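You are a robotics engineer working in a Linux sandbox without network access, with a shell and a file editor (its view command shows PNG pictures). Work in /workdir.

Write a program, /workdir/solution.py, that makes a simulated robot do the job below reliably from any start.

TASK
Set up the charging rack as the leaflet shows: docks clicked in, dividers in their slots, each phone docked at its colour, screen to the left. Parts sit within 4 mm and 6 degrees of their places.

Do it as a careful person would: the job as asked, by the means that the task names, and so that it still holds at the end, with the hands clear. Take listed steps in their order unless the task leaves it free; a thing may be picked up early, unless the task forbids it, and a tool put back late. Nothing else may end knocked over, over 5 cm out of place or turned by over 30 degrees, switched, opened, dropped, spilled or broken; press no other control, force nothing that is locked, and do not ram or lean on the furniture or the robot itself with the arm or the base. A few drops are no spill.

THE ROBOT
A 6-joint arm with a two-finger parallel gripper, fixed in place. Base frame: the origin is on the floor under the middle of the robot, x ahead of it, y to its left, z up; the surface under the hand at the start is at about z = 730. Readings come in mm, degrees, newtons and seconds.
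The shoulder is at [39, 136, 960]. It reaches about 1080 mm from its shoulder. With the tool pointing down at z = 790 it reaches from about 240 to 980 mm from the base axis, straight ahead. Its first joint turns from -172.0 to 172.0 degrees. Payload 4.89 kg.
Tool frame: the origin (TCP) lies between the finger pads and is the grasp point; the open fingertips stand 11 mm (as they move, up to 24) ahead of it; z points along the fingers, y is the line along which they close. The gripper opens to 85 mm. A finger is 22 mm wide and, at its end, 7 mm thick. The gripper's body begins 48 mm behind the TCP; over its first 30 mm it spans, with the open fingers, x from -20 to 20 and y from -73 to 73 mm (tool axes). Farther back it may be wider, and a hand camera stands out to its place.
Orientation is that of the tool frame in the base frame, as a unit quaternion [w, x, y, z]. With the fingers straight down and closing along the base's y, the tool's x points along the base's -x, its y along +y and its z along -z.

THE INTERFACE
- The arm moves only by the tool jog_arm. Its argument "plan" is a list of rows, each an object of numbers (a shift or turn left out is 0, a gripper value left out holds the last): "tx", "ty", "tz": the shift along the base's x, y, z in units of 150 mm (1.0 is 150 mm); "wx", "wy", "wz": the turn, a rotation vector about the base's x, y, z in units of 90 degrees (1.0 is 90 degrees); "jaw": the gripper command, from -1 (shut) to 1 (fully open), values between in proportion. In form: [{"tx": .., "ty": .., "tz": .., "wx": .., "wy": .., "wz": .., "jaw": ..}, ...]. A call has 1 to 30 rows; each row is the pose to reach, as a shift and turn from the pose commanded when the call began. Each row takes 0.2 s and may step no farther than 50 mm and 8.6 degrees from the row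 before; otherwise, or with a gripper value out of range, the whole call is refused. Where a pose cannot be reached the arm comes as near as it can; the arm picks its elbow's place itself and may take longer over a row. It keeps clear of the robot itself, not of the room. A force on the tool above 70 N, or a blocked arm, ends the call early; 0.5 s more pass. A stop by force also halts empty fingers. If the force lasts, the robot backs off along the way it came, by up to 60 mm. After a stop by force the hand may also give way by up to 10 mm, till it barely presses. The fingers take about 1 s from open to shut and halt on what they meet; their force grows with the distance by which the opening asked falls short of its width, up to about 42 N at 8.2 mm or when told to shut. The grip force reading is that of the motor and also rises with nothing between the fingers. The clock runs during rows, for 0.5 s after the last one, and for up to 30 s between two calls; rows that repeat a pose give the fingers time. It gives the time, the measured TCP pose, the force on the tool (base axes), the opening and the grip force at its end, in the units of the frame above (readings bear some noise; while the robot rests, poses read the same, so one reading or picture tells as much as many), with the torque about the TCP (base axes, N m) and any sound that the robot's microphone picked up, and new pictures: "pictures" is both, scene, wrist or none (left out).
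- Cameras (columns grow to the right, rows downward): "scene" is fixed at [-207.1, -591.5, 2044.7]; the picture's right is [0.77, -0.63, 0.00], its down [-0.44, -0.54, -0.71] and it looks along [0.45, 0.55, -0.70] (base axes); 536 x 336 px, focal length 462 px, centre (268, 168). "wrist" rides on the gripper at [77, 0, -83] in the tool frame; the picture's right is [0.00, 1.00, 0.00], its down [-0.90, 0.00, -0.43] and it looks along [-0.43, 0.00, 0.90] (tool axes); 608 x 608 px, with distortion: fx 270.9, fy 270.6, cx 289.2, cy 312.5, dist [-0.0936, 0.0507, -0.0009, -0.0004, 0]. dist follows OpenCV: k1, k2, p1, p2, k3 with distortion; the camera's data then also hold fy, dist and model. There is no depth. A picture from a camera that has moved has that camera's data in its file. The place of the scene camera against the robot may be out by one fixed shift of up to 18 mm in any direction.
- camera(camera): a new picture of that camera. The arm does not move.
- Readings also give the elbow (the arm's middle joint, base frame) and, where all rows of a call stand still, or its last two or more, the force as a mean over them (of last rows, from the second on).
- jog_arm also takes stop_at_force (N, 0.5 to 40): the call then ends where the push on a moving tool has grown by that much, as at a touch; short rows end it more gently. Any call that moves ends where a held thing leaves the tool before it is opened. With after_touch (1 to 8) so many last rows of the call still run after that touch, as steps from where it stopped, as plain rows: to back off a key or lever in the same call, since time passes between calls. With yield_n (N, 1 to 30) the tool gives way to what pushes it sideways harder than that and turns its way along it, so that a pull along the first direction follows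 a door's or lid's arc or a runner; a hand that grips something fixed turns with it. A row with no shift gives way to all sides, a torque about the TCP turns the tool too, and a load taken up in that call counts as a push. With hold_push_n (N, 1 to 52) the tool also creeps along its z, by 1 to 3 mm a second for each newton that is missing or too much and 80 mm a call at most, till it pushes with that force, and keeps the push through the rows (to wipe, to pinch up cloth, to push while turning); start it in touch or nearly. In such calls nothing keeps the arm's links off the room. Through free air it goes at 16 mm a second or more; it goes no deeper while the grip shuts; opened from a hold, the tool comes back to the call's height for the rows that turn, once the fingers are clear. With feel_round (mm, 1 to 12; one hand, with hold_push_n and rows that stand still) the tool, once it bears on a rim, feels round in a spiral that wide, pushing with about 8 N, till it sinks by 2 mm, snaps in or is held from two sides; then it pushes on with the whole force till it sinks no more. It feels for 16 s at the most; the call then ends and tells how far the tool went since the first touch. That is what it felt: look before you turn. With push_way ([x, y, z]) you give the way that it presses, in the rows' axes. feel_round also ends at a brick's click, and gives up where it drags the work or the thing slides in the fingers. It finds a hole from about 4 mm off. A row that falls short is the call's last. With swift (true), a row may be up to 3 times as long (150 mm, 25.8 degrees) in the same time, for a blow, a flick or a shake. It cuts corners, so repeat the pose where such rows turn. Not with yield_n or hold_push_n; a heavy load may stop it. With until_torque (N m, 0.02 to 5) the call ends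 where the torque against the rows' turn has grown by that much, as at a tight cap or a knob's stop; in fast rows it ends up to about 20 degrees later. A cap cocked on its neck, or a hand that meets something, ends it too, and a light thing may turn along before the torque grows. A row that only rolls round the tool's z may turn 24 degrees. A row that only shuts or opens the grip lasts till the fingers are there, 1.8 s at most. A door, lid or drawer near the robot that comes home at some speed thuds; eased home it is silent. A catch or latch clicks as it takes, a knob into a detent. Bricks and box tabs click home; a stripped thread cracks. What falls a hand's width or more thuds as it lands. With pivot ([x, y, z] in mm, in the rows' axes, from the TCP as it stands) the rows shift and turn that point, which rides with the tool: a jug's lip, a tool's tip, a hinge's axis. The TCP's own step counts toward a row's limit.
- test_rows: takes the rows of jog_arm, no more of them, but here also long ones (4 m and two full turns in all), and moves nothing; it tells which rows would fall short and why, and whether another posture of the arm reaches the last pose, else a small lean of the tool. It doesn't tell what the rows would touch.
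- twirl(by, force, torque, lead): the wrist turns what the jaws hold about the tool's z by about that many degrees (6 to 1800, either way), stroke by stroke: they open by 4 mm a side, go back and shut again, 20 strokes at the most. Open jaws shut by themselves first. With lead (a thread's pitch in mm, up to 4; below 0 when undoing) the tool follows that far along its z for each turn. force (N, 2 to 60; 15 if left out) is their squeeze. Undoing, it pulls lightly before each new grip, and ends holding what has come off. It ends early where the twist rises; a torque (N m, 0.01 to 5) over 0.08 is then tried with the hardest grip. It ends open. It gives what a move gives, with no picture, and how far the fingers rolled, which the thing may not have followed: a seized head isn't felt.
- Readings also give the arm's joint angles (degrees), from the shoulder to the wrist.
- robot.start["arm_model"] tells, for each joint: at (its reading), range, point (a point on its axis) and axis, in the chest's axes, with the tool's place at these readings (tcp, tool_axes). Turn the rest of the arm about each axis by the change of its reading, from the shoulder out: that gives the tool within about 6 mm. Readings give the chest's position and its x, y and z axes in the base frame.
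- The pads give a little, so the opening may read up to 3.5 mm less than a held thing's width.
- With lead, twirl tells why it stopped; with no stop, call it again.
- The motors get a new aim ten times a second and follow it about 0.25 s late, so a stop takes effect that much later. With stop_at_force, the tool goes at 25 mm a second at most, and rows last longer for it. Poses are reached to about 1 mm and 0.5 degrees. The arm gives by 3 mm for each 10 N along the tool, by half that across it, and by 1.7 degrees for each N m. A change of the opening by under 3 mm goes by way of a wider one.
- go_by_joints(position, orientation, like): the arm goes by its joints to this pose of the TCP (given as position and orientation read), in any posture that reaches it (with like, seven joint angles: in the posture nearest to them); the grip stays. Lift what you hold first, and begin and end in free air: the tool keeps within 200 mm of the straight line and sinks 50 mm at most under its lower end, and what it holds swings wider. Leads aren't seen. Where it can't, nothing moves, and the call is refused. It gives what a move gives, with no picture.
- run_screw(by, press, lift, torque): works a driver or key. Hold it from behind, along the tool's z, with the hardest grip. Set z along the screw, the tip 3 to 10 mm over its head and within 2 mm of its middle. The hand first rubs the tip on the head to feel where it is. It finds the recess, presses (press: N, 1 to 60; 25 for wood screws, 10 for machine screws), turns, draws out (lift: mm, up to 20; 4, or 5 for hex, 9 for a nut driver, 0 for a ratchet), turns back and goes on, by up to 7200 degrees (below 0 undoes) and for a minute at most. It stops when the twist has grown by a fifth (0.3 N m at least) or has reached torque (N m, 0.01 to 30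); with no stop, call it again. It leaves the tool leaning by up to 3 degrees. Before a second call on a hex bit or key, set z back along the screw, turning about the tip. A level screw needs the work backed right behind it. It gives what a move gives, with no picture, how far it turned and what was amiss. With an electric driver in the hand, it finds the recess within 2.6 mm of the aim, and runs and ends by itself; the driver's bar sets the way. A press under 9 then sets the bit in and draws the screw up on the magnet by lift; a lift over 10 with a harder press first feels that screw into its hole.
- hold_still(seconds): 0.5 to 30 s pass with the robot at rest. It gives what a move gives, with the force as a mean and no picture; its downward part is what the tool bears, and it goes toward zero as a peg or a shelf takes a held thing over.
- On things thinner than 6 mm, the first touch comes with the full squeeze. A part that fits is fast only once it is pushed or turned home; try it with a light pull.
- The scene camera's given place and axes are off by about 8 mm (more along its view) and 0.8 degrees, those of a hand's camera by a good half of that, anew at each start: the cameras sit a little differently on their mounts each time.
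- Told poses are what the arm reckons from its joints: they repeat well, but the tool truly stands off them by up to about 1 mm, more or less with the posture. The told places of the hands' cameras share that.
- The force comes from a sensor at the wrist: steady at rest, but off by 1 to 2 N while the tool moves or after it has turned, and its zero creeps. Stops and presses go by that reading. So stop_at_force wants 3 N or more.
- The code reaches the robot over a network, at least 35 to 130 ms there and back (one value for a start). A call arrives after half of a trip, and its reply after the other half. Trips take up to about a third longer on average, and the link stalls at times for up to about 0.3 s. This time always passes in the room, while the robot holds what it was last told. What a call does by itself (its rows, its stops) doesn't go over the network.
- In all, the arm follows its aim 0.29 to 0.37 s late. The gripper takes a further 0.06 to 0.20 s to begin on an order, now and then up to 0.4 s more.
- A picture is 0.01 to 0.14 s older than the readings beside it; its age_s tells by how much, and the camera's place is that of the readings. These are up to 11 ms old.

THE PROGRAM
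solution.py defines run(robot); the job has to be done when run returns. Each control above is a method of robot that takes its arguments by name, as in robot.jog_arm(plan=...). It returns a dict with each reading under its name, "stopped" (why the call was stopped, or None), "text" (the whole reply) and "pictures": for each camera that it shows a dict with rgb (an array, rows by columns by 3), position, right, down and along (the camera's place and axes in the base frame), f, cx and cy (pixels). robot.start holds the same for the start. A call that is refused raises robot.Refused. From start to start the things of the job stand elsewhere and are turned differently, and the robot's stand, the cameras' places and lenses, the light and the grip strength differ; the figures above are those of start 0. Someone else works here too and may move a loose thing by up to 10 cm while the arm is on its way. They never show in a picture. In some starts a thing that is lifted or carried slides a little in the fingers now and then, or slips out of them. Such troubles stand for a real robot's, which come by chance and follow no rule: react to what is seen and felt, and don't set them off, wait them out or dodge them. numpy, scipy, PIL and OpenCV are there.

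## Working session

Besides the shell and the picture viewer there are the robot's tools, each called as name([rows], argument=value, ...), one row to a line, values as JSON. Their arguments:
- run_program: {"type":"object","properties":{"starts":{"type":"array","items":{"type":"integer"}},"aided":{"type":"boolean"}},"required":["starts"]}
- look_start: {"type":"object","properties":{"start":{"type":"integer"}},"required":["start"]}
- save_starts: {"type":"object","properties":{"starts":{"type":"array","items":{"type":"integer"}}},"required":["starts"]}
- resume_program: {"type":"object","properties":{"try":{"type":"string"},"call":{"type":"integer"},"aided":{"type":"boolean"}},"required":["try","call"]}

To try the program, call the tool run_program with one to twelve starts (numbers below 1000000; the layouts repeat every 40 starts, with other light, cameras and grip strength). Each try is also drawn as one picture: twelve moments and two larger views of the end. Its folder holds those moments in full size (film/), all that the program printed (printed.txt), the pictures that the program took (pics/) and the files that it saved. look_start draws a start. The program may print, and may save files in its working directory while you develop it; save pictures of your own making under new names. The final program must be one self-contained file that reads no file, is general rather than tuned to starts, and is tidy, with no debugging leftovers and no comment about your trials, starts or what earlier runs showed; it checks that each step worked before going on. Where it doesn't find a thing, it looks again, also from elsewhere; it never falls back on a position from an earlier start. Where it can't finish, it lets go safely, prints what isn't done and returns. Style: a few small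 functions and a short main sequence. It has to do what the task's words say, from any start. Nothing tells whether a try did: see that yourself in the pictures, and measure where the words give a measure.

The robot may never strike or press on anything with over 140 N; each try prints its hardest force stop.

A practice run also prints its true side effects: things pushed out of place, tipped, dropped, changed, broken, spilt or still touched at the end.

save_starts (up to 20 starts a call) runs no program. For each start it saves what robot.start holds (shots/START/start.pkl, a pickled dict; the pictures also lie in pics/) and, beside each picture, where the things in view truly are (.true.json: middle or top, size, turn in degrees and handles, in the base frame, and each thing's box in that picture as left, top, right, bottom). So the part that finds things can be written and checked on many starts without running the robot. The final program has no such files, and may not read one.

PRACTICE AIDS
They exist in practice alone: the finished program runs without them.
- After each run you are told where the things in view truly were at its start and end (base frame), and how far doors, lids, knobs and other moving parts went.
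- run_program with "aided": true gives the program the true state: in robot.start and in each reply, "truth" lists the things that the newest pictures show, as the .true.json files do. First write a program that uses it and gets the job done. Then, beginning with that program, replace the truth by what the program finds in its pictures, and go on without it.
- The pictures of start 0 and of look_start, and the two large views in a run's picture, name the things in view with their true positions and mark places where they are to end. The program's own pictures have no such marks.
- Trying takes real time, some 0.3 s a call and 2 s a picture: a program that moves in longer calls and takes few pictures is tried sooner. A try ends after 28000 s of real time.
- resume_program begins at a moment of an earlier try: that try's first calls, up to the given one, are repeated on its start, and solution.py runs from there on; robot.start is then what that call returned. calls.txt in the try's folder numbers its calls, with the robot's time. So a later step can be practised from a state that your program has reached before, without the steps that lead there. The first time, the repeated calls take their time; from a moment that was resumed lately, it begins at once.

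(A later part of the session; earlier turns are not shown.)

```bash
cd /workdir && ls && wc -l src/*.py dev.py build.py && cat src/a_base.py src/b_arm.py
```

```text
ba0.py
build.py
dev.py
exp1.py
exp_head.py
geo0.py
kit.py
lib.py
mont.py
pics
pv.py
py
reach0.py
runs
shots
show.py
solution.py
src
start0
tmp
tr.py
  130 src/a_base.py
  157 src/b_arm.py
  100 src/bb_view.py
  125 src/c_things.py
  354 src/d_see.py
  174 src/e_plan.py
  370 src/z_job.py
   64 dev.py
   16 build.py
 1490 total
"""Sets up the charging rack: six docks, seven dividers, then six phones.

Lengths are in mm and angles in degrees. A pose is a 4 x 4 matrix. A box is a
4 x 4 matrix too: it maps the cube from -1 to 1 onto the box. Most of the
geometry works on stacks of them as well.
"""
import contextlib
import functools
import itertools
import re
from collections import Counter, namedtuple

import cv2
import numpy as np
from scipy import ndimage
from scipy.optimize import least_squares, linear_sum_assignment
from scipy.spatial.transform import Rotation

inv = np.linalg.inv
norm = np.linalg.norm
UP = np.array([0.0, 0.0, 1.0])
CORNERS = np.array(list(itertools.product((-1.0, 1.0), repeat=3)))


class Trouble(Exception):
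    """A step did not work."""


# ---------------------------------------------------------------- geometry

def shift(x=0.0, y=0.0, z=0.0):
    offsets = np.stack(np.broadcast_arrays(x, y, z), -1)
    pose = np.tile(np.eye(4), (*offsets.shape[:-1], 1, 1))
    pose[..., :3, 3] = offsets
    return pose


def turn(x=0.0, y=0.0, z=0.0):
    """The pose that turns by the rotation vector (x, y, z)."""
    pose = shift(x, y, z)
    turns = Rotation.from_rotvec(place(pose).reshape(-1, 3), degrees=True).as_matrix()
    pose[..., :3, :3], pose[..., :3, 3] = turns.reshape(pose[..., :3, :3].shape), 0
    return pose


def nudge(step):
    """The pose of a shift and a rotation vector, six numbers in all."""
    return shift(*step[:3]) @ turn(*step[3:])


def turn_of(pose):
    return Rotation.from_matrix(pose[:3, :3]).as_rotvec(degrees=True)


def step_of(pose):
    return np.r_[pose[:3, 3], turn_of(pose)]


def place(pose):
    return pose[..., :3, 3]


def placed_at(pose, point):
    moved = pose.copy()
    moved[:3, 3] = point
    return moved


def mapped(pose, points):
    return np.asarray(points) @ np.swapaxes(pose[..., :3, :3], -1, -2) + (
        place(pose)[..., None, :] if pose.ndim > 2 else place(pose))


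def unit(vectors):
    return vectors / np.maximum(norm(vectors, axis=-1, keepdims=True), 1e-9)


def dot(a, b):
    return (a * b).sum(-1)


def heading(x, y):
    return np.degrees(np.arctan2(y, x))


def wrapped(angle):
    return (angle + 180) % 360 - 180


def box(size, centre=(0, 0, 0)):
    return shift(*centre) @ np.diag([*np.divide(size, 2), 1])


def extent(boxes):
    """How far each box reaches from its middle along the base's axes."""
    return np.abs(boxes[..., :3, :3]).sum(-1)


def lowest(boxes):
    """The height of the lowest corner of a set of boxes."""
    return (place(boxes) - extent(boxes))[..., 2].min(-1)


def righting(axis):
    """The shortest rotation vector that makes `axis` point up."""
    return Rotation.align_vectors([UP], [axis])[0].as_rotvec(degrees=True)


def collides(movers, obstacles, margin):
    """For each set of boxes in `movers`: whether one of them is within `margin` of an obstacle."""
    margin = np.broadcast_to(margin, len(movers))
    apart = place(obstacles) - place(movers)[:, :, None]
    room = extent(movers)[:, :, None] + extent(obstacles) + margin[:, None, None, None]
    sets, i, j = np.nonzero((np.abs(apart) < room).all(-1))
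    a, b = movers[sets, i, :3, :3], obstacles[j, :3, :3]
    of_a, of_b = unit(a.swapaxes(1, 2)), unit(b.swapaxes(1, 2))
    across = np.cross(of_a[:, :, None], of_b[:, None]).reshape(-1, 9, 3)
    axes = np.concatenate([of_a, of_b, unit(across + 1e-6)], axis=1)
    room = np.abs(axes @ a).sum(-1) + np.abs(axes @ b).sum(-1) + margin[sets, None]
    hit = (np.abs(dot(axes, apart[sets, i, j, None])) < room).all(-1)
    return np.bincount(sets[hit], minlength=len(movers)) > 0


def ray_hits(into, eye, rays):
    """How far along each ray from `eye` a box begins; `into` is the box's inverse."""
    start = mapped(into, eye[None])
    rays = rays @ np.swapaxes(into[..., :3, :3], -1, -2) + 1e-12
    enter = ((-np.sign(rays) - start) / rays).max(-1)
    leave = ((np.sign(rays) - start) / rays).min(-1)
    return np.where((enter < leave) & (enter > 0), enter, np.inf)


# ---------------------------------------------------------------- the arm

DOWN = turn(y=180)
EYE = np.array([77.0, 0.0, -83.0])
FULL_GAP = 85.0
PAD_WIDTH, PAD_LENGTH = 22.0, 37.5


def tip_ahead(gap):
    """How far the fingertips stand ahead of the TCP at this opening."""
    return np.sqrt(57.5 ** 2 - (gap / 2 - 5.7) ** 2) - 33.0


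def hand_boxes(gap):
    """The hand in the tool frame: the camera, the body and the links of both fingers."""
    g, tip, shut = gap / 2, tip_ahead(gap), 1 - gap / FULL_GAP
    crank = (62 - 7 * shut ** 2, -88 + 24 * shut)
    links = [((g + 3.5, tip), (g + 3.5, tip - 38), 7, PAD_WIDTH),
             ((g + 10, tip - 6), (g + 10, tip - 40), 7, 16),
             ((g + 7.5, tip - 39), (13, -80), 13, 39),
             ((g + 3, tip - 44), (g + 31, tip - 48), 11, 29),
             ((g + 24, tip - 42), (crank[0], crank[1] - 7), 15, 32)]
    boxes = [box((64, 28, 46), (68, 0, -105)), box((40, 70, 52), (0, 0, -78)),
             box((40, 124, 40), (0, 0, -84)), box((76, 76, 100), (0, 0, -152)),
             box((26, 32, 42), (-42, 0, -103))]
    for (start, end, thick, wide), side in itertools.product(links, (1, -1)):
        (y0, z0), (y1, z1) = np.multiply([start, end], [side, 1])
        boxes.append(shift(0, (y0 + y1) / 2, (z0 + z1) / 2) @ turn(x=heading(y1 - y0, z1 - z0))
                     @ box((wide, np.hypot(y1 - y0, z1 - z0), thick)))
    return np.array(boxes)


def pointing(spin=0.0, outward=0.0, sideways=0.0):
    """The tool pointing down, leant and then spun about the vertical."""
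    return turn(z=spin) @ turn(x=sideways, y=-outward) @ DOWN


def lean_of(tool):
    return np.degrees(np.arccos(np.clip(-tool[..., 2, 2], -1, 1)))


class Reach:
    """Where the wrist stands for a pose of the tool, and whether the arm gets there."""

    def __init__(self, start):
        model = start["arm_model"]
        points, axes = np.array(model["point"]), np.array(model["axis"])
        flat = points - np.outer(points @ axes[1], axes[1])
        self.shoulder = start["chest position"] + np.r_[points[0, :2], points[1, 2]]
        self.longest = norm(flat[3] - flat[1]) + norm(flat[4] - flat[3]) - 9
        self.aside = (points[6] - points[0]) @ axes[1]
        self.wrist = abs((points[6] - points[5]) @ axes[5])
        self.hand = (model["tcp"] - points[5]) @ axes[6]
        self.roll_limit = model["range"][6][1] - 4

    def posture(self, tool):
        """The wrist's three joints, the arm's bearing and the last joint's angle."""
        last = place(tool) - self.hand * tool[..., :3, 2]
        x, y, _ = (last - self.shoulder).T
        bearing = heading(x, y) - np.degrees(np.arcsin(np.minimum(1, self.aside / np.hypot(x, y))))
        left = turn(z=bearing)[..., :3, 1]
        back = unit(np.cross(tool[..., :3, 2], left))
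        middle = last - self.wrist * back
        roll = heading(-dot(tool[..., :3, 0], back), dot(tool[..., :3, 1], back))
        return np.stack([last, middle, middle - self.aside * left], -2), bearing, roll

    def allows(self, tool):
        joints, _, roll = self.posture(tool)
        stretch = norm(joints[..., 2, :] - self.shoulder, axis=-1)
        return (stretch > 300) & (stretch < self.longest + 1) & (np.abs(roll) < self.roll_limit)

    def pulled_in(self, tool):
        """The pose, moved level toward the robot as far as needed to be in reach."""
        for _ in range(3):
            inward = self.shoulder - self.posture(tool)[0][..., 2, :]
            excess = np.maximum(norm(inward, axis=-1) - self.longest, 0)
            tool = shift(*excess * unit(inward * [1, 1, 0]).T) @ tool
        return tool

    def wrist_boxes(self, tools):
        joints = self.posture(tools)[0]
        return shift(*np.moveaxis(joints, -1, 0)) @ np.array([box([size] * 3) for size in (110, 116, 150)])

    def angles(self, tool):
        """The arguments of `pointing` for the pose, with the spin that the last joint allows."""
        _, bearing, roll = self.posture(tool)
        x, y, z, w = Rotation.from_matrix((tool @ DOWN)[:3, :3]).as_quat()
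        spin = bearing - roll + wrapped(2 * heading(w, z) - bearing + roll)
        lean = turn_of(turn(z=-spin) @ tool @ DOWN)
        return np.array([spin, -lean[1], lean[0]])

    def line(self, start, end, step):
        """The poses after `start` on the straight way to `end`, about `step` apart."""
        a, b = self.angles(start), self.angles(end)
        way = place(end) - place(start)
        swing = abs(b[0] - a[0]) + norm(b[1:] - a[1:])
        count = int(max(norm(way), 4.6 * swing) / step) + 1
        shares = np.arange(1, count + 1)[:, None] / count
        poses = self.pulled_in(shift(*(place(start) + way * shares).T) @ pointing(*(a + (b - a) * shares).T))
        poses[-1] = end
        return poses


class Arm:
    """Moves the tool and keeps the newest readings. `clicked` tells whether
    a dock was last heard to snap in rather than to pop out."""

    def __init__(self, robot):
        self.robot = robot
        self.reach = Reach(robot.start)
        self.mount = np.eye(4)
        self.clicked = True
        self.take(robot.start)

    def take(self, reply):
        self.gap, self.load = reply["finger_gap"], -reply.get("mean force", reply["ft_force"])[2]
        self.stopped = reply["stopped"] or ""
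        for sound in re.findall("snap|pop", str(reply.get("heard"))):
            self.clicked = sound == "snap"
        self.tool = shift(*reply["position"])
        self.tool[:3, :3] = Rotation.from_quat(np.roll(reply["orientation"], -1)).as_matrix()

    def go(self, *stops, gap=None, step=36, **options):
        """Goes straight from stop to stop, pausing at each, and tells whether it got to the last."""
        poses = [self.tool]
        for stop in stops:
            poses += [*self.reach.line(poses[-1], stop, step), stop, stop]
        for first in range(0, len(poses) - 1, 30):
            base, *ahead = poses[first:first + 31]
            rows = [np.r_[(place(pose) - place(base)) / 150, turn_of(pose @ inv(base)) / 90] for pose in ahead]
            plan = [dict(zip(("tx", "ty", "tz", "wx", "wy", "wz"), row.tolist()), **jaw(gap)) for row in rows]
            self.take(self.robot.jog_arm(plan=plan, **options))
            if self.stopped:
                return False
        return True

    def creep(self, *stops, force, step=5):
        """Goes slowly and tells whether it got to the last stop without meeting this force."""
        return self.go(*stops, step=step, stop_at_force=force)

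    def feel_round(self, force):
        """Feels for the hole below the held part and pushes the part into it."""
        self.take(self.robot.jog_arm(plan=[{"tz": 0}] * 2, hold_push_n=force, feel_round=4, push_way=[0, 0, -1]))

    def grip(self, gap):
        self.take(self.robot.jog_arm(plan=[jaw(gap)]))

    def view(self):
        picture = self.robot.camera(camera="wrist")["pictures"]["wrist"]
        return View(picture, self.mount, self.tool, self.gap)


def jaw(gap):
    """The entry of a row that asks for this opening; None keeps the last one."""
    return {} if gap is None else {"jaw": float(np.clip(2 * gap / FULL_GAP - 1, -1, 1))}
```

```bash
cd /workdir && cat src/e_plan.py
```

```text
# ---------------------------------------------------------------- planning

LIFT = 42.0        # parts are lifted, and brought over their goal, this high
STAND_OFF = 55.0   # the open hand comes in, and leaves, this far along its fingers
SLIDE = 18.0       # room left below a carried part in case it slides in the fingers
LOOK_HEIGHT = TABLE + 190
MAX_LEAN = 62.0
WORK_AREA = box((570, 920, 1), (-5, 50, 0))   # in the rack's frame: where parts are looked for
# The hand keeps to the rack's part of the table: boxes, in the rack's frame, that it stays out of.
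BOUNDS = np.array([box((2000, 200, 2000), (0, 640, 0)), box((2000, 400, 130), (0, -620, 0)),
                   box((2000, 400, 700), (0, -830, 0))])
# Places in front of the rack, in its frame, where a part may be laid down, and the ways in which it may lie.
PARKING = [(-180, 0), (-180, 170), (-180, -170), (-135, 80), (-135, -80), (-225, 280)]
FLAT = (turn(z=np.arange(0, 360, 45))[:, None] @ turn(x=90) @ turn(z=[0, 180])).reshape(-1, 4, 4)
# Turns that the closing fingers may give a part which cannot be gripped square.
SKEWS = [np.eye(4), *(turn(*angle * axis) for angle in (12, -12, 24, -24) for axis in np.eye(3))]

Grasp = namedtuple("Grasp", "hold skew width opening goal cost")


@functools.cache
def holds_of(shape):
    """Ways to hold a part: the tool's pose in its frame, the width held, the opening, and a cost."""
    top = shape.size[2] / 2
    aims = sorted({0, top - 10, 10 - top, *(side * max(top - 25, 0) for side in (1, -1))})
    tilt, side, aim, beyond = np.reshape(np.meshgrid(range(0, 360, 5), (0, 180), aims, range(-10, 19)), (4, -1))
    low, high = shape.corners[:, 2].min(), shape.corners[:, 2].max()
    across = [(np.eye(4), 0, shape.size[1], 0), (np.eye(4), 90, shape.size[0], 15),
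              (shift(z=(low + high) / 2) @ turn(y=90), 90, high - low, 40)]
    ways = []
    for frame, spin, width, cost in (way for way in across if way[2] < FULL_GAP):
        tip = tip_ahead(width)
        holds = frame @ shift(z=aim) @ turn(z=spin + side) @ turn(y=tilt) @ DOWN @ shift(z=beyond - tip)
        pad = [(x * PAD_WIDTH / 2, 0, tip + (z - 1) * PAD_LENGTH / 2)
               for x in middles(PAD_WIDTH, 2) for z in middles(PAD_LENGTH, 2)]
        overlap = (np.abs(mapped(holds, pad)) < shape.size / 2).all(-1).mean(-1)
        usable = (overlap > 0) & ~collides(holds[:, None] @ hand_boxes(width + 8), shape.solids, 3)
        costs = cost + 25 / np.sqrt(np.minimum(overlap[usable], 0.75))
        for room, extra in ((16, 0), (8, 20)):
            sizes = np.broadcast_arrays(width, min(width + room, FULL_GAP), costs + extra)
            ways.append((holds[usable], *sizes))
    return [np.concatenate(column) for column in zip(*ways)]


@functools.cache
def closing_hand(width, opening):
    """The room that the hand takes as it closes on a part."""
    return np.concatenate([hand_boxes(opening), hand_boxes(width)[5:]])


def looking(target, distance, *angles):
    """The pose of the tool that shows `target` well clear of the fingers."""
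    tool = pointing(*angles)
    point = np.asarray(target) - tool[:3, :3] @ (EYE + distance * turn(y=-5)[:3, 2])
    return placed_at(tool, np.maximum(point, [-np.inf, -np.inf, LOOK_HEIGHT]))


class Space:
    """Finds grasps and routes among the things."""

    def __init__(self, reach, rack, things):
        self.reach, self.rack, self.front = reach, rack, mapped(rack.pose, (-300, 0, 100))
        self.obstacles = np.concatenate([solids_of(things), rack.pose @ BOUNDS])

    def free(self, tools, body, margin):
        """For each pose of the tool: whether it is in reach, with the wrist and
        `body`, boxes in the tool's frame, clear of everything."""
        movers = np.concatenate([tools[:, None] @ body, self.reach.wrist_boxes(tools)], axis=1)
        return self.reach.allows(tools) & (lowest(movers) > TABLE) & ~collides(movers, self.obstacles, margin)

    def grasp(self, part, goals, margin, skew=SKEWS[0]):
        """The best grasp that takes the part to one of the goals, or None."""
        holds, widths, openings, costs = holds_of(part.shape)
        picks = part.pose @ skew @ holds
        upright = np.flatnonzero((lean_of(picks) < MAX_LEAN) & self.reach.allows(picks))
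        holds, widths, openings, costs, picks = (a[upright] for a in (holds, widths, openings, costs, picks))
        puts = np.array(goals)[:, None] @ holds
        for tools in (picks, puts):
            lean, camera = lean_of(tools), place(tools) + tools[..., :3, :3] @ EYE
            away = norm((camera - self.front)[..., :2], axis=-1)
            costs = costs + np.where(lean < MAX_LEAN, 0.4 * lean + lean ** 2 / 70 + 0.15 * away, np.inf)
        ranked = np.argsort(costs, axis=None)[:np.isfinite(costs).sum()]
        for batch in np.array_split(ranked, len(ranked) // 200 + 1):
            goal, k = np.unravel_index(batch, costs.shape)
            for end, (back, up) in itertools.product(range(2), ((0, 0), (STAND_OFF, 0), (25, 0), (0, LIFT), (0, 20))):
                if len(k):
                    tools = shift(z=up) @ (picks[k], puts[goal, k])[end] @ shift(z=-back)
                    hands = np.array([closing_hand(*sizes) for sizes in zip(widths[k], openings[k])])
                    free = self.free(tools, hands, margin)
                    goal, k = goal[free], k[free]
            for g, i in zip(goal, k):
                if not collides(picks[i] @ hand_boxes(openings[i])[None], part.solids, 1.5)[0]:
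                    return Grasp(holds[i], skew, widths[i], openings[i], goals[g], costs[g, i])
        return None

    def pressing(self, part, near):
        """The pose, turned as little from `near` as may be, in which the shut fingertips touch the part's top."""
        top = place(part.pose) + UP * part.shape.size[2] / 2
        spin = 90 * round(self.reach.angles(near)[0] / 90)
        for lean, more in itertools.product((0, 10, 20), (0, 90, -90, 180)):
            tool = shift(*top) @ turn(y=-lean) @ pointing(spin + more) @ shift(z=-tip_ahead(0))
            tool = shift(z=top[2] - lowest(tool @ hand_boxes(0))) @ tool
            if self.free(shift(z=[1, 20]) @ tool, hand_boxes(0), 0).all():
                return tool
        raise Trouble(f"the fingertips do not get to the {part.shape.name}")

    def parking(self, shape, turns):
        """Place by place: those poses of the shape, turned in these ways, in which it has room on the table."""
        for x, y in PARKING:
            spots = above_table(shape, shift(*mapped(self.rack.pose, (x, y, 0))[:2]) @ turns)
            yield spots[~collides(spots[:, None] @ shape.solids, self.obstacles, 30)]

    def parking_grasp(self, part, goals, margin):
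        """The grasp that lays the part down where it can best be gripped anew for one of the goals, or None."""
        if not self.grasp(part, [part.pose], margin):
            return None
        for spots in self.parking(part.shape, FLAT):
            onward = [self.grasp(Thing(part.shape, spot), goals, margin) for spot in spots]
            pairs = [(self.grasp(part, [spot], margin), second) for spot, second in zip(spots, onward) if second]
            pairs = [(first.cost + second.cost, first) for first, second in pairs if first]
            if pairs:
                return min(pairs, key=lambda pair: pair[0])[1]
        return None

    def clearing(self, shape, pose):
        """Sets of poses in the open for a part that is turned like `pose`: first
        lying flat, then only tipped toward that, so that it lies down when it is let go."""
        tip = righting(pose[:3, 1] * np.copysign(1, pose[2, 1]))
        for share in (1, 0.6, 0.4, 0):
            turns = turn(z=np.arange(0, 360, 90)) @ turn(*share * tip) @ placed_at(pose, 0)
            yield from filter(len, self.parking(shape, turns))

    def clearing_grasp(self, part):
        """A grasp, askew if need be, that gets the part into the open, or None."""
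        grasps = (self.grasp(part, spots, 0.5, skew) for skew in SKEWS
                  if self.grasp(part, [part.pose @ skew], 0.5, skew)
                  for spots in self.clearing(part.shape, part.pose @ skew))
        return next(filter(None, grasps), None)

    def resting_place(self, part, grasp):
        """A pose in the open at which the held part can be let go."""
        for spots in self.clearing(part.shape, part.pose):
            tools = spots @ grasp.hold
            free = self.free(tools, closing_hand(grasp.width, grasp.opening), 10) & (lean_of(tools) < MAX_LEAN)
            if free.any():
                return spots[free][0]
        raise Trouble(f"there is no room for the {part.shape.name}")

    def detours(self, tool):
        """Poses above and beside the tool's, through which a route may lead."""
        spin = heading(*tool[:2, 1])
        offsets = [(0, 0)] + [far * turn(z=spin + side)[:2, 0] for far in (110, 200) for side in range(0, 360, 90)]
        return self.reach.pulled_in(np.array([shift(*offset, up) @ tool
                                              for offset in offsets for up in (0, 40, 90, 150, 220)]))

    def route(self, start, end, body, margin):
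        """The stops of a short and low way, rather in front of the things than behind them,
        on which `body` keeps `margin` clear; near both ends it may pass closer."""
        def clear(a, b):
            tools = self.reach.line(a, b, 7)
            near = np.min([norm((tools - pose)[:, :3] * [70, 70, 70, 1], axis=(1, 2)) for pose in (start, end)], 0)
            return self.free(tools, body, np.minimum(0.3 * near - 1, margin)).all()

        outs = [stop for stop in self.detours(start) if clear(start, stop)] or self.detours(start)[2:5]
        ins = [stop for stop in self.detours(end) if clear(stop, end)]
        ways = np.reshape([(start, a, b, end) for a in outs for b in ins], (-1, 4, 4, 4))
        x, _, z = np.moveaxis(mapped(inv(self.rack.pose), place(ways)), -1, 0)
        costs = norm(np.diff(place(ways), axis=1), axis=2).sum(1) + (z + 0.4 * np.abs(x + 130)).sum(1)
        for way in ways[np.argsort(costs)]:
            if clear(way[1], way[2]):
                return [stop for stop, last in zip(way[1:], way) if not np.allclose(stop, last, atol=0.01)] or [end]
        raise Trouble("there is no clear way for the hand")
```

```bash
cd /workdir && cat src/z_job.py
```

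```text
# ---------------------------------------------------------------- the job

# Views as target in the rack's frame, distance, and the arguments of `pointing`.
CALIBRATION = [((0, 0, 0), 240, *angles) for angles in
               ((0, 0, 0), (85, 0, 0), (0, 30, 0), (-85, 0, 0), (0, -15, 25), (0, 5, -25))]
SURVEY = [((60, -290, 0), 320, -25, 15), ((140, -60, 0), 320, -10, 20), ((0, 0, 0), 430, 0, 5),
          ((140, 120, 0), 320, 15, 20), ((40, 270, 40), 300, 50, 15)]
SEARCH = [(0, 0), (0, 0), (3, 0), (-3, 0), (0, 3), (0, -3)]   # where a hole is sought, one after the other
TOUCH = 5.0   # newtons; a harder push may shift a part in the fingers
HOME = 2.5    # a part that stands less than this too high is at its full depth
PLUG = 6.0    # how far a dock's plug goes into the phone
ROUNDS = 10


def overview(y=280):
    return shift(560, y, TABLE + 350) @ pointing(0, 15)


class Job:
    """Knows where the things are and puts the parts into the rack."""

    def __init__(self, robot):
        self.arm = Arm(robot)
        self.rack = None
        self.things, self.holders, self.stages = [], [], stages_of(PHONES)
        self.held = self.grasp = self.origin = self.suspect = None

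    @property
    def seats(self):
        return sum(self.stages, [])

    def space(self, without=None):
        return Space(self.arm.reach, self.rack, [thing for thing in self.things if thing is not without])

    def group(self, base):
        return [base, *(thing for thing in self.things if thing.base is base)]

    def lose(self, part, why):
        """Gives up on where the part is, so that it is looked for again."""
        if self.held:
            self.let_go()
        self.things.remove(part)
        self.suspect = place(part.pose)
        raise Trouble(f"the {part.shape.name} {why}")

    # Looking

    def locate_rack(self):
        """Finds the rack, calibrates the camera on it and reads its labels."""
        self.arm.go(self.arm.reach.pulled_in(shift(z=max(0, TABLE + 350 - self.arm.tool[2, 3])) @ self.arm.tool))
        for y in (280, 0, 520):
            self.arm.go(overview(y), gap=FULL_GAP)
            first = self.arm.view()
            self.rack = find_rack(first)
            if self.rack:
                break
        else:
            raise Trouble("the rack is not to be seen")
        self.things = [self.rack]
        views = [first, *self.look(CALIBRATION)]
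        self.arm.mount = calibrate(self.rack, views, [])
        self.stages = stages_of(read_labels(views, self.rack))
        dbg('labels', [seat.shape.name for seat in self.stages[2]], job=self)

    def look(self, sights):
        """Takes those of the views that the hand can get to."""
        views = []
        for target, distance, *angles in sights:
            tool = self.arm.reach.pulled_in(looking(mapped(self.rack.pose, target), distance, *angles))
            if self.space().free(tool[None], hand_boxes(FULL_GAP), 15)[0]:
                self.travel(tool, FULL_GAP)
                views.append(self.arm.view())
        return views

    def look_around(self, point):
        target = mapped(inv(self.rack.pose), [*point[:2], TABLE + 20])
        return self.look([(target, 260, *angles) for angles in ((70, 20), (0, 0), (0, 30), (-70, 20))])

    def survey(self):
        """Finds the holders, the leaflets and all the parts."""
        views, centre = self.look(SURVEY), place(self.rack.pose)
        for shape, y in zip(HOLDERS, (280, -280, 0)):
            group = find_holder(views, self.things, shape, centre)
            if not group:
                views += self.look_around(centre + [80, y, 0])
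                group = find_holder(views, self.things, shape, centre)
            if not group:
                raise Trouble(f"the {shape.name} is not to be seen")
            self.holders.append(group[0])
            self.things += group
        face(views, self.things, self.group(self.holders[0]))
        self.things += find_leaflets(views, self.things, centre)
        self.find_missing(views)
        dbg('survey', job=self)

    def missing(self):
        return list((Counter(seat.shape for seat in self.seats) - Counter(t.shape for t in self.things)).elements())

    def find_missing(self, views):
        """Finds the parts whose places are not known, with more views where needed."""
        for further in (None, (150, 200), (150, -200), (-150, 0), (0, 350), (0, -350)):
            if further and self.missing():
                views = views + self.look_around(mapped(self.rack.pose, (*further, 0)))[::2]
            for shape in self.missing():
                hints = [Thing(shape, holder.pose @ spot, holder)
                         for holder in self.holders if shape in holder.shape.parts for spot in holder.shape.places]
                hints += [Thing(shape, self.rack.pose @ seat.spot, self.rack)
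                          for seat in self.seats if seat.shape is shape]
                part = find_loose(views, self.things, shape, self.rack.pose @ WORK_AREA, hints)
                self.things += [part] if part else []
        self.suspect = None

    def review(self):
        """Checks by pictures that every part is where it is thought to be, and finds those that are not."""
        views = self.look(SURVEY)
        if self.suspect is not None:
            for holder in self.holders:
                follow_holder(views, self.things, self.group(holder))
            views += self.look_around(self.suspect)
        clicked = [seat.part for seat in self.stages[0]]
        for part in [t for t in self.things if t.shape in (DOCK, DIVIDER, *PHONES) and t not in clicked]:
            support = support_of(views, part, self.things)
            dbg('review', part.shape.name, place(part.pose), support)
            if support < (-0.3 if part.base else 0.5):
                self.things.remove(part)
        for seat in self.seats:
            seat.part = seat.part if seat.part in self.things else None
        self.find_missing(views)
        dbg('reviewed', job=self)

    # Moving

    def travel(self, end, gap):
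        body = np.concatenate([hand_boxes(self.arm.gap), hand_boxes(gap)[5:]])
        if not self.arm.go(*self.space().route(self.arm.tool, end, body, 18), gap=gap):
            raise Trouble(f"the hand was stopped: {self.arm.stopped}")

    def carry(self, end):
        """Takes the held part along until the tool is at `end`."""
        load = inv(self.arm.tool) @ shift(z=[[0], [-SLIDE / 2], [-SLIDE]]) @ self.held.solids
        body = np.concatenate([hand_boxes(self.arm.gap), *load])
        arrived = self.arm.go(*self.space(self.held).route(self.arm.tool, end, body, 9))
        self.check_hold()
        if not arrived:
            raise Trouble(f"the hand was stopped: {self.arm.stopped}")

    def check_hold(self):
        """Updates the held part's pose and makes sure that it is still between the fingers."""
        self.held.pose = self.arm.tool @ inv(self.grasp.hold)
        if abs(self.arm.gap - self.grasp.width) > min(4, self.grasp.width / 2) or "left the tool" in self.arm.stopped:
            self.lose(self.held, "is not in the fingers")

    # Handling

    def choose(self, seat):
        """The part for the seat, its grasp, and whether that takes it straight in. Loose parts go first."""
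        seated = [other.part for other in self.seats]
        parts = [thing for thing in self.things if thing.shape is seat.shape and thing not in seated]
        parts.sort(key=lambda part: (part.base in self.holders, -part.pose[1, 3]))
        goals = [self.rack.pose @ seat.spot @ twin for twin in seat.shape.twins]
        for part, margin in itertools.product(parts, (2.5, 0.5)):
            direct = self.space(part).grasp(part, goals, margin)
            grasp = direct or self.space(part).parking_grasp(part, goals, margin)
            if grasp:
                return part, grasp, direct is not None
        for part in parts:
            grasp = self.space(part).clearing_grasp(part)
            if grasp:
                return part, grasp, False
        if parts:
            self.lose(parts[0], "cannot be grasped")
        raise Trouble(f"a {seat.shape.name} is not to be seen")

    def confirm(self, part):
        """Corrects the part's pose by a close look."""
        view = self.arm.view()
        dbg('before pick', part.shape.name, step_of(part.pose), job=self)
        if part.base:
            slack, frame = [1.5, 1.5, 0.7, 0.05, 0.05, 0.7], shift(*place(part.pose))
            share = fit(self.group(part.base), [view], self.things, slack, frame=frame)
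        else:
            share = fit_loose(part, [view], self.things, 0.7)
        support = support_of([view], part, self.things)
        dbg('at pick', part.shape.name, step_of(part.pose), share, support, job=self)
        if part.base and share < 0.3:
            self.suspect = place(part.pose)
            raise Trouble(f"the {part.base.shape.name} has moved")
        if share < 0.3 or support < 0:
            self.lose(part, "has moved")

    def pick(self, part, grasp):
        """Takes a close look at the part and grips it."""
        self.travel(part.pose @ grasp.skew @ grasp.hold @ shift(z=-STAND_OFF), grasp.opening)
        self.confirm(part)
        square, self.grasp = part.pose @ grasp.skew @ grasp.hold, grasp
        # For a thin part on the table the fingertips go right down to the table.
        spare = lowest(square @ hand_boxes(grasp.width)) - TABLE
        tool = shift(z=-spare) @ square if spare < 4 else square
        self.arm.go(tool @ shift(z=20 - STAND_OFF))
        if not self.arm.creep(tool, force=10, step=4) and norm(place(tool) - place(self.arm.tool)) > 3:
            self.back_off()
            self.lose(part, "is not free to grip")
        self.arm.grip(grasp.width - 10)
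        between_pads = step_of(inv(square) @ self.arm.tool) * [1, 0, 1, 0, 1, 0]
        self.held, self.grasp, part.base = part, grasp._replace(hold=grasp.hold @ nudge(between_pads)), None
        dbg('gripped', self.arm.gap, between_pads)
        self.check_hold()

    def lift(self):
        """Lifts the held part, and makes sure that nothing else comes with it."""
        part, tool = self.held, self.arm.tool
        lean = np.degrees(np.arcsin(part.pose[2, 1]))
        if abs(lean) < 8:
            # A part that leans in a slot would jam there, so it is set upright first.
            foot = shift(*place(part.pose)[:2], lowest(part.solids) + 6)
            tool = foot @ turn(*lean * unit(np.cross(UP, part.pose[:3, 1]))) @ inv(foot) @ tool
        lifted = self.arm.creep(tool, shift(z=LIFT) @ tool, force=20)
        self.check_hold()
        dbg('lifted', lean, self.arm.load, part.pose[2, 1])
        if not lifted or self.arm.load > (2.9 if part.shape in PHONES else 2.1):
            self.lower(tool @ inv(self.grasp.hold))
            self.lose(part, "is stuck")

    def lower(self, goal, force=TOUCH, step=2):
        """Brings the held part straight down on `goal` until it meets this force; gives how high above it stops."""
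        tool = goal @ self.grasp.hold
        self.arm.creep(placed_at(tool, [*place(tool)[:2], self.arm.tool[2, 3] - 1]), shift(z=-9) @ tool,
                       force=force, step=step)
        self.check_hold()
        dbg('lowered', force, step_of(inv(goal) @ self.held.pose), self.arm.clicked)
        return self.held.pose[2, 3] - goal[2, 3]

    def feel_rim(self, goal, entry):
        """Touches the rim beside the hole, which tells how far the held part has slid in the fingers."""
        beside = shift(y=-7) @ goal
        self.carry(shift(z=LIFT) @ beside @ self.grasp.hold)
        slid = self.lower(shift(z=entry) @ beside)
        self.grasp = self.grasp._replace(hold=inv(shift(z=-slid) @ self.held.pose) @ self.arm.tool)

    def find_hole(self, goal, entry):
        """Lowers the held part on `goal`; where it meets the rim, feels round for the hole."""
        for offset in SEARCH:
            aim = shift(*offset) @ goal
            self.arm.creep(shift(z=6) @ self.arm.tool, *shift(z=[entry + 6, entry + 3]) @ aim @ self.grasp.hold,
                           force=2 * TOUCH)
            if self.lower(aim, step=1) > entry - 4:
                self.arm.feel_round(TOUCH)
                self.check_hold()
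                dbg('felt', place(self.held.pose) - place(aim), self.arm.stopped)
            if self.held.pose[2, 3] - goal[2, 3] < entry - 1:
                aim = placed_at(goal, [*place(self.held.pose)[:2], goal[2, 3]])
                if self.lower(aim, 1.6 * TOUCH, step=1) < entry - 3:
                    return
        raise Trouble(f"the {self.held.shape.name} does not go in")

    def press(self, part):
        """Presses the part home with the shut fingertips; gives how much too high it then stands."""
        tool = self.space(part).pressing(part, self.arm.tool)
        self.travel(shift(z=16) @ tool, 0)
        for force in (10, 20):
            self.arm.creep(shift(z=-6 - force / 2) @ tool, force=force, step=3)
            height = self.arm.tool[2, 3] - tool[2, 3]
            dbg('pressed', force, height, self.arm.clicked)
            if height < HOME and self.arm.clicked:
                break
        self.arm.go(shift(z=25) @ tool)
        return height

    def insert(self, seat, goal):
        """Puts the held part into its seat."""
        part, self.arm.clicked = self.held, seat.shape is not DOCK
        self.feel_rim(goal, seat.entry)
        self.find_hole(goal, seat.entry)
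        self.let_go()
        part.pose, part.base = goal, self.rack
        height = self.press(part)
        if abs(height) < HOME and self.arm.clicked:
            seat.part = part
        elif seat.shape in PHONES and abs(height - PLUG) < HOME:
            # It stands on the plug, so it is upside down.
            part.pose = shift(z=height) @ goal @ turn(y=180)
        else:
            self.lose(part, "does not go home")

    def set_down(self, goal):
        part = self.held
        self.carry(shift(z=LIFT) @ goal @ self.grasp.hold)
        self.lower(goal)
        part.pose = placed_at(goal, [*place(part.pose)[:2], goal[2, 3]])
        self.let_go()
        if not is_level(part):
            self.lose(part, "has been laid over")

    def let_go(self):
        self.held = None
        self.arm.grip(self.grasp.opening)
        self.back_off()

    def back_off(self):
        self.arm.creep(self.arm.reach.pulled_in(self.arm.tool @ shift(z=-STAND_OFF)), force=30)

    def set_aside(self):
        """Frees the hand after a setback: a part that it still holds goes on the table in front of the rack."""
        part = self.held
        if part:
            with contextlib.suppress(Trouble):
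                self.arm.creep(shift(z=20) @ self.arm.tool, force=20)
                self.check_hold()
                self.set_down(self.space(part).resting_place(part, self.grasp))
        if self.held:
            with contextlib.suppress(Trouble):
                self.lower(placed_at(part.pose, [*place(part.pose)[:2], TABLE]))
                self.let_go()
        if part in self.things:
            self.things.remove(part)
            self.suspect = place(part.pose)

    def fill(self, seat):
        """Takes a part to the seat, by way of the table if it needs another grip."""
        for _ in range(6):
            part, grasp, direct = self.choose(seat)
            dbg('grasp', part.shape.name, place(part.pose), direct, grasp.width, grasp.opening, place(grasp.hold), self.arm.reach.angles(part.pose @ grasp.hold), self.arm.reach.angles(grasp.goal @ grasp.hold))
            self.pick(part, grasp)
            self.lift()
            if direct:
                self.insert(seat, grasp.goal)
            else:
                self.set_down(grasp.goal)
            if seat.part:
                return
        raise Trouble(f"the {seat.shape.name} cannot be turned the right way")

    def complete(self, seats):
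        """Fills the seats in their order, looks at the result, and makes good what went wrong."""
        why = "a part does not stay in its place"
        for _ in range(ROUNDS):
            try:
                for seat in seats:
                    if not seat.part:
                        self.fill(seat)
            except Trouble as trouble:
                why = str(trouble)
                dbg('TROUBLE', why)
                print("Looking again:", why)
                self.set_aside()
            self.review()
            if all(seat.part for seat in seats):
                return
        raise Trouble(why)


def run(robot):
    job = Job(robot)
    try:
        job.locate_rack()
        job.survey()
        seats = []
        for stage in job.stages:
            seats += stage
            job.complete(seats)
        print("The rack is set up.")
    except (Trouble, robot.Refused) as trouble:
        undone = Counter(seat.shape.name for seat in job.seats if not seat.part)
        print(f"Stopped because {trouble}. Not in the rack:", ", ".join(f"{n} x {name}" for name, n in undone.items()))
    with contextlib.suppress(Trouble, robot.Refused):
        job.set_aside()
        if job.rack:
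            job.travel(overview(), FULL_GAP)
```

```bash
cd /workdir && cat src/bb_view.py src/c_things.py
```

```text
# ---------------------------------------------------------------- pictures

# Paints as seen beside the table: logs of red / green, blue / green and brightness,
# each against the table's, and their spreads.
LOOKS = {
    "table": ((0.0, 0.0, -0.05), (0.022, 0.022, 0.3)),
    "wood": ((0.38, -0.25, -0.65), (0.04, 0.055, 0.4)),
    "grey": ((0.1, 0.125, -0.05), (0.02, 0.022, 0.25)),
    "white": ((0.155, 0.055, 0.15), (0.028, 0.028, 0.35)),
    "shade": ((0.15, 0.045, -0.7), (0.035, 0.035, 0.3)),
    "black": ((0.13, 0.08, -1.2), (0.06, 0.06, 0.45)),
    "glass": ((0.15, 0.05, -1.6), (0.15, 0.15, 0.4)),
    "red": ((1.15, 0.01, -0.3), (0.17, 0.05, 0.25)),
    "blue": ((-0.28, 0.6, -0.3), (0.11, 0.09, 0.3)),
    "green": ((-0.53, -0.41, -0.3), (0.1, 0.07, 0.25)),
    "yellow": ((0.32, -1.05, 0.0), (0.04, 0.25, 0.25)),
    "purple": ((0.48, 0.68, -0.2), (0.08, 0.12, 0.25)),
}
PAINTS = list(LOOKS)
CLEARLY = 24   # this much more likeness speaks clearly for a paint


def tones(image):
    """Each pixel's two log colour ratios and log brightness, against the table's."""
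    red, green, blue = np.moveaxis(cv2.GaussianBlur(np.float32(image), (0, 0), 0.7) + 8, -1, 0)
    tone = np.log(np.stack([red / green, blue / green, red + green + blue], -1))
    greenish = (np.abs(tone[..., :2].sum(-1) + 0.3) < 0.15) & (tone[..., :2].max(-1) < 0.03) & (green > 60)
    return tone - np.median(tone[greenish], axis=0)


def likeness(tone):
    """For each paint, how well each pixel matches it, as a scaled log likelihood."""
    fits = [-3.5 * np.log1p((((tone - np.float32(mean)) / np.float32(spread)) ** 2).sum(-1) / 4)
            - np.float32(np.log(np.prod(spread))) for mean, spread in LOOKS.values()]
    return np.int8(np.rint(np.logaddexp(fits, np.float32(-1.0)) * CLEARLY / 3))


class View:
    """A picture from the hand's camera; `mount` corrects the camera's told pose."""

    def __init__(self, picture, mount, tool, gap):
        axes = np.transpose([picture["right"], picture["down"], picture["along"]])
        self.told = shift(*picture["position"])
        self.told[:3, :3] = Rotation.from_matrix(axes).as_matrix()
        self.pose = self.told @ mount
        self.focal = np.array([picture["f"], picture["fy"]])
        self.centre = np.array([picture["cx"], picture["cy"]])
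        self.dist = np.array(picture["dist"])
        self.image = picture["rgb"]
        self.like = likeness(tones(self.image))
        self.tool = tool
        self.hand = tool @ hand_boxes(gap)[1:]

    @property
    def eye(self):
        return place(self.pose)

    def pixels(self, points):
        """Column and row of each point; far outside for a point behind the camera."""
        x, y, z = np.moveaxis((points - self.eye) @ self.pose[:3, :3], -1, 0)
        z = np.maximum(z, 1.0)
        x, y = x / z, y / z
        k1, k2, p1, p2, _ = self.dist
        r = x * x + y * y
        gain = 1 + k1 * r + k2 * r * r + 2 * (p1 * y + p2 * x)
        return np.stack([x * gain + p2 * r, y * gain + p1 * r], -1) * self.focal + self.centre

    def inside(self, pixels, border=0):
        return ((pixels >= border) & (pixels <= np.subtract(self.image.shape[1::-1], border + 1))).all(-1)

    def sees(self, points, boxes):
        """Which points are in the picture and hidden neither by the boxes nor by the hand."""
        rays = points - self.eye
        first = ray_hits(inv(np.concatenate([boxes, self.hand])), self.eye, unit(rays)).min(0)
        return self.inside(self.pixels(points), 6) & (first > norm(rays, axis=1) - 1.0)

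    def rays(self, step):
        """The direction of every `step`-th pixel."""
        grid = np.dstack(np.mgrid[:self.image.shape[0]:step, :self.image.shape[1]:step][::-1])
        flat = cv2.undistortPoints(((grid - self.centre) / self.focal).reshape(-1, 1, 2), np.eye(3), self.dist)
        return unit(np.insert(flat.reshape(grid.shape), 2, 1, axis=-1)) @ self.pose[:3, :3].T

    def expected(self, things):
        """Range and paint that the things, the hand and the table would give each pixel."""
        rays = self.rays(2)
        depth = np.full(rays.shape[:2], np.inf)
        paint = np.zeros(depth.shape, int)
        pieces = [(piece @ box((2.2, 2.2, 2.2)), 0) for piece in self.hand]
        pieces += [piece for thing in things for piece in zip(thing.pose @ thing.shape.boxes, thing.shape.paints)]
        for piece, colour in pieces:
            corners = np.clip(self.pixels(mapped(piece, CORNERS)) / 2, -99, 9999).astype(int)
            (left, top), (right, bottom) = np.maximum([corners.min(0) - 8, corners.max(0) + 8], 0)
            window = np.s_[top:bottom, left:right]
            hits = ray_hits(inv(piece), self.eye, rays[window])
            paint[window][hits < depth[window]] = colour
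            depth[window] = np.minimum(depth[window], hits)
        return [cv2.resize(layer.astype(np.float32), self.image.shape[1::-1], interpolation=cv2.INTER_NEAREST)
                for layer in (depth, paint)]


# ---------------------------------------------------------------- the things

TABLE = 730.0
COLOURS = ("red", "blue", "green", "yellow", "white", "purple")
HALF_TURNS = [turn(x=180), turn(y=180), turn(z=180)]


class Shape:
    """Painted boxes, the main one first. `marks` are flat and lie on the main one.
    Turned by one of `twins` the shape is the same, by one of `flips` it looks much the same."""

    def __init__(self, name, solids, marks=(), twins=(), flips=(), rounded=0.0, grain=6.0):
        self.name, self.rounded = name, rounded
        self.twins, self.flips = [np.eye(4), *twins], [np.eye(4), *flips]
        self.paints = np.array([PAINTS.index(paint) for _, paint in [*solids, *marks]])
        self.boxes = np.array([piece for piece, _ in [*solids, *marks]])
        self.solids = self.boxes[:len(solids)]
        self.size = 2 * np.diag(self.boxes[0])[:3]
        self.corners = mapped(self.solids, CORNERS).reshape(-1, 3)
        self.spots = self.spread_spots(grain)
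        self.edges = self.spread_edges(grain * 0.6)

    def spread_spots(self, grain):
        """Points all over the surface: place, outward area and paint."""
        rows = []
        for solid, paint in zip(self.solids, self.paints):
            size = 2 * np.diag(solid)[:3]
            for axis, side in itertools.product(range(3), (-1, 1)):
                ticks = [[side] if k == axis else middles(size[k], grain) for k in range(3)]
                points = mapped(solid, list(itertools.product(*ticks)))
                area = np.eye(3)[axis] * side * size.prod() / size[axis] / len(points)
                rows += [[*point, *area, paint] for point in points]
        rows = np.array(rows)
        for mark, paint in list(zip(self.boxes, self.paints))[len(self.solids):]:
            rows[np.abs(mapped(inv(mark), rows[:, :3])).max(1) < 1, 6] = paint
        return rows[:, :3], rows[:, 3:6], rows[:, 6].astype(int)

    def spread_edges(self, grain):
        """Points along the edges: place, the normals of the two faces, and the box's number."""
        rows = []
        for index, piece in enumerate(self.boxes):
            radius = self.rounded if index == 0 else 0.0
            half = np.diag(piece)[:3] - radius
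            for axis, s, t in itertools.product(range(3), (-1, 1), (-1, 1)):
                way, a, b = np.roll(np.eye(3), -axis, axis=0) * [[1], [s], [t]]
                reach = half[axis] - 1.5 - 1.5 * radius
                rows += [[*(place(piece) + half * (a + b) + way * reach * tick), *a, *b, index]
                         for tick in middles(2 * reach, grain) if PAINTS[self.paints[index]] != "glass"]
        rows = np.array(rows)
        return rows[:, :3], rows[:, 3:6], rows[:, 6:9], rows[:, 9].astype(int)


def middles(length, grain):
    """The middles of the pieces, about `grain` long, of a length; scaled to -1..1."""
    count = int(np.ceil(max(length, 0) / grain))
    return (2 * np.arange(count) + 1) / max(count, 1) - 1


def row(count, pitch):
    """Places along y, from left to right."""
    return pitch * ((count - 1) / 2 - np.arange(count))


def phone_shape(colour):
    screen, lenses = box((52, 0.1, 112), (0, 4.5, 0)), box((11, 0.1, 22), (17.5, -4.5, 45))
    return Shape(f"{colour} phone", [(box((58, 9, 122)), colour)], [(screen, "glass"), (lenses, "shade")],
                 flips=HALF_TURNS, rounded=1.8, grain=8)


class Holder(Shape):
    """A wooden block with a row of places, one for each of these parts."""

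    def __init__(self, name, width, length, parts, pitch, height):
        super().__init__(name, [(box((width, length, 18), (0, 0, -9)), "wood")], grain=10)
        self.parts = parts
        self.places = shift(0, row(len(parts), pitch), height)


DOCK = Shape("dock", [(box((66, 18, 25)), "white"), (box((12, 4, 9), (0, 0, -17)), "white")],
             [(box((58.5, 9.6, 0.1), (0, 0, 12.5)), "shade")],
             twins=[turn(z=180)], flips=[turn(x=90), turn(x=180), turn(x=-90)], grain=4)
DIVIDER = Shape("divider", [(box((70, 4, 62)), "black")], twins=HALF_TURNS, flips=[turn(y=90)],
                rounded=0.8, grain=7)
PHONES = [phone_shape(colour) for colour in COLOURS]
RACK = Shape("rack", [(box((100, 330, 21), (-6, 0, -10.5)), "grey")],
             [(box((70.3, 4.3, 0.1), (0, y, 0)), "black") for y in row(7, 50)]
             + [(box((12.1, 4.6, 0.1), (0, y, 0)), "black") for y in row(6, 50)]
             + [(box((13, 30, 0.1), (-45.45, y, 0)), colour) for y, colour in zip(row(6, 50), COLOURS)],
             grain=12)
LEAFLET = Shape("leaflet", [(box((2, 420, 297), (1, 0, 148.5)), "white")], grain=20)
LEAFLET_FOOT = Shape("leaflet", [(box((2, 420, 100), (1, 0, 50)), "white")], grain=15)
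HOLDERS = [Holder("phone holder", 73, 240, PHONES, 42, 48), Holder("divider holder", 84, 222, [DIVIDER] * 7, 32, 18),
           Holder("dock holder", 60, 282, [DOCK] * 6, 50, 12.5)]


class Thing:
    """A shape at a pose in the base frame; `base` is the holder or rack that it stands in."""

    def __init__(self, shape, pose, base=None):
        self.shape, self.pose, self.base = shape, pose, base

    @property
    def solids(self):
        return self.pose @ self.shape.solids


def solids_of(things):
    return np.concatenate([np.empty((0, 4, 4))] + [thing.solids for thing in things])


class Seat:
    """A place in the rack; its part goes `entry` deep into it."""

    def __init__(self, shape, y, height, entry):
        self.shape, self.spot, self.entry = shape, shift(0, y, height), entry
        self.part = None


def stages_of(phones):
    """The seats, step by step as the leaflet has them, for phones in this order from the left."""
    return [[Seat(DOCK, y, 12.5, 9) for y in row(6, 50)],
            [Seat(DIVIDER, y, 19, 12) for y in row(7, 50)],
            [Seat(phone, y, 69, 17) for phone, y in zip(phones, row(6, 50))]]
```

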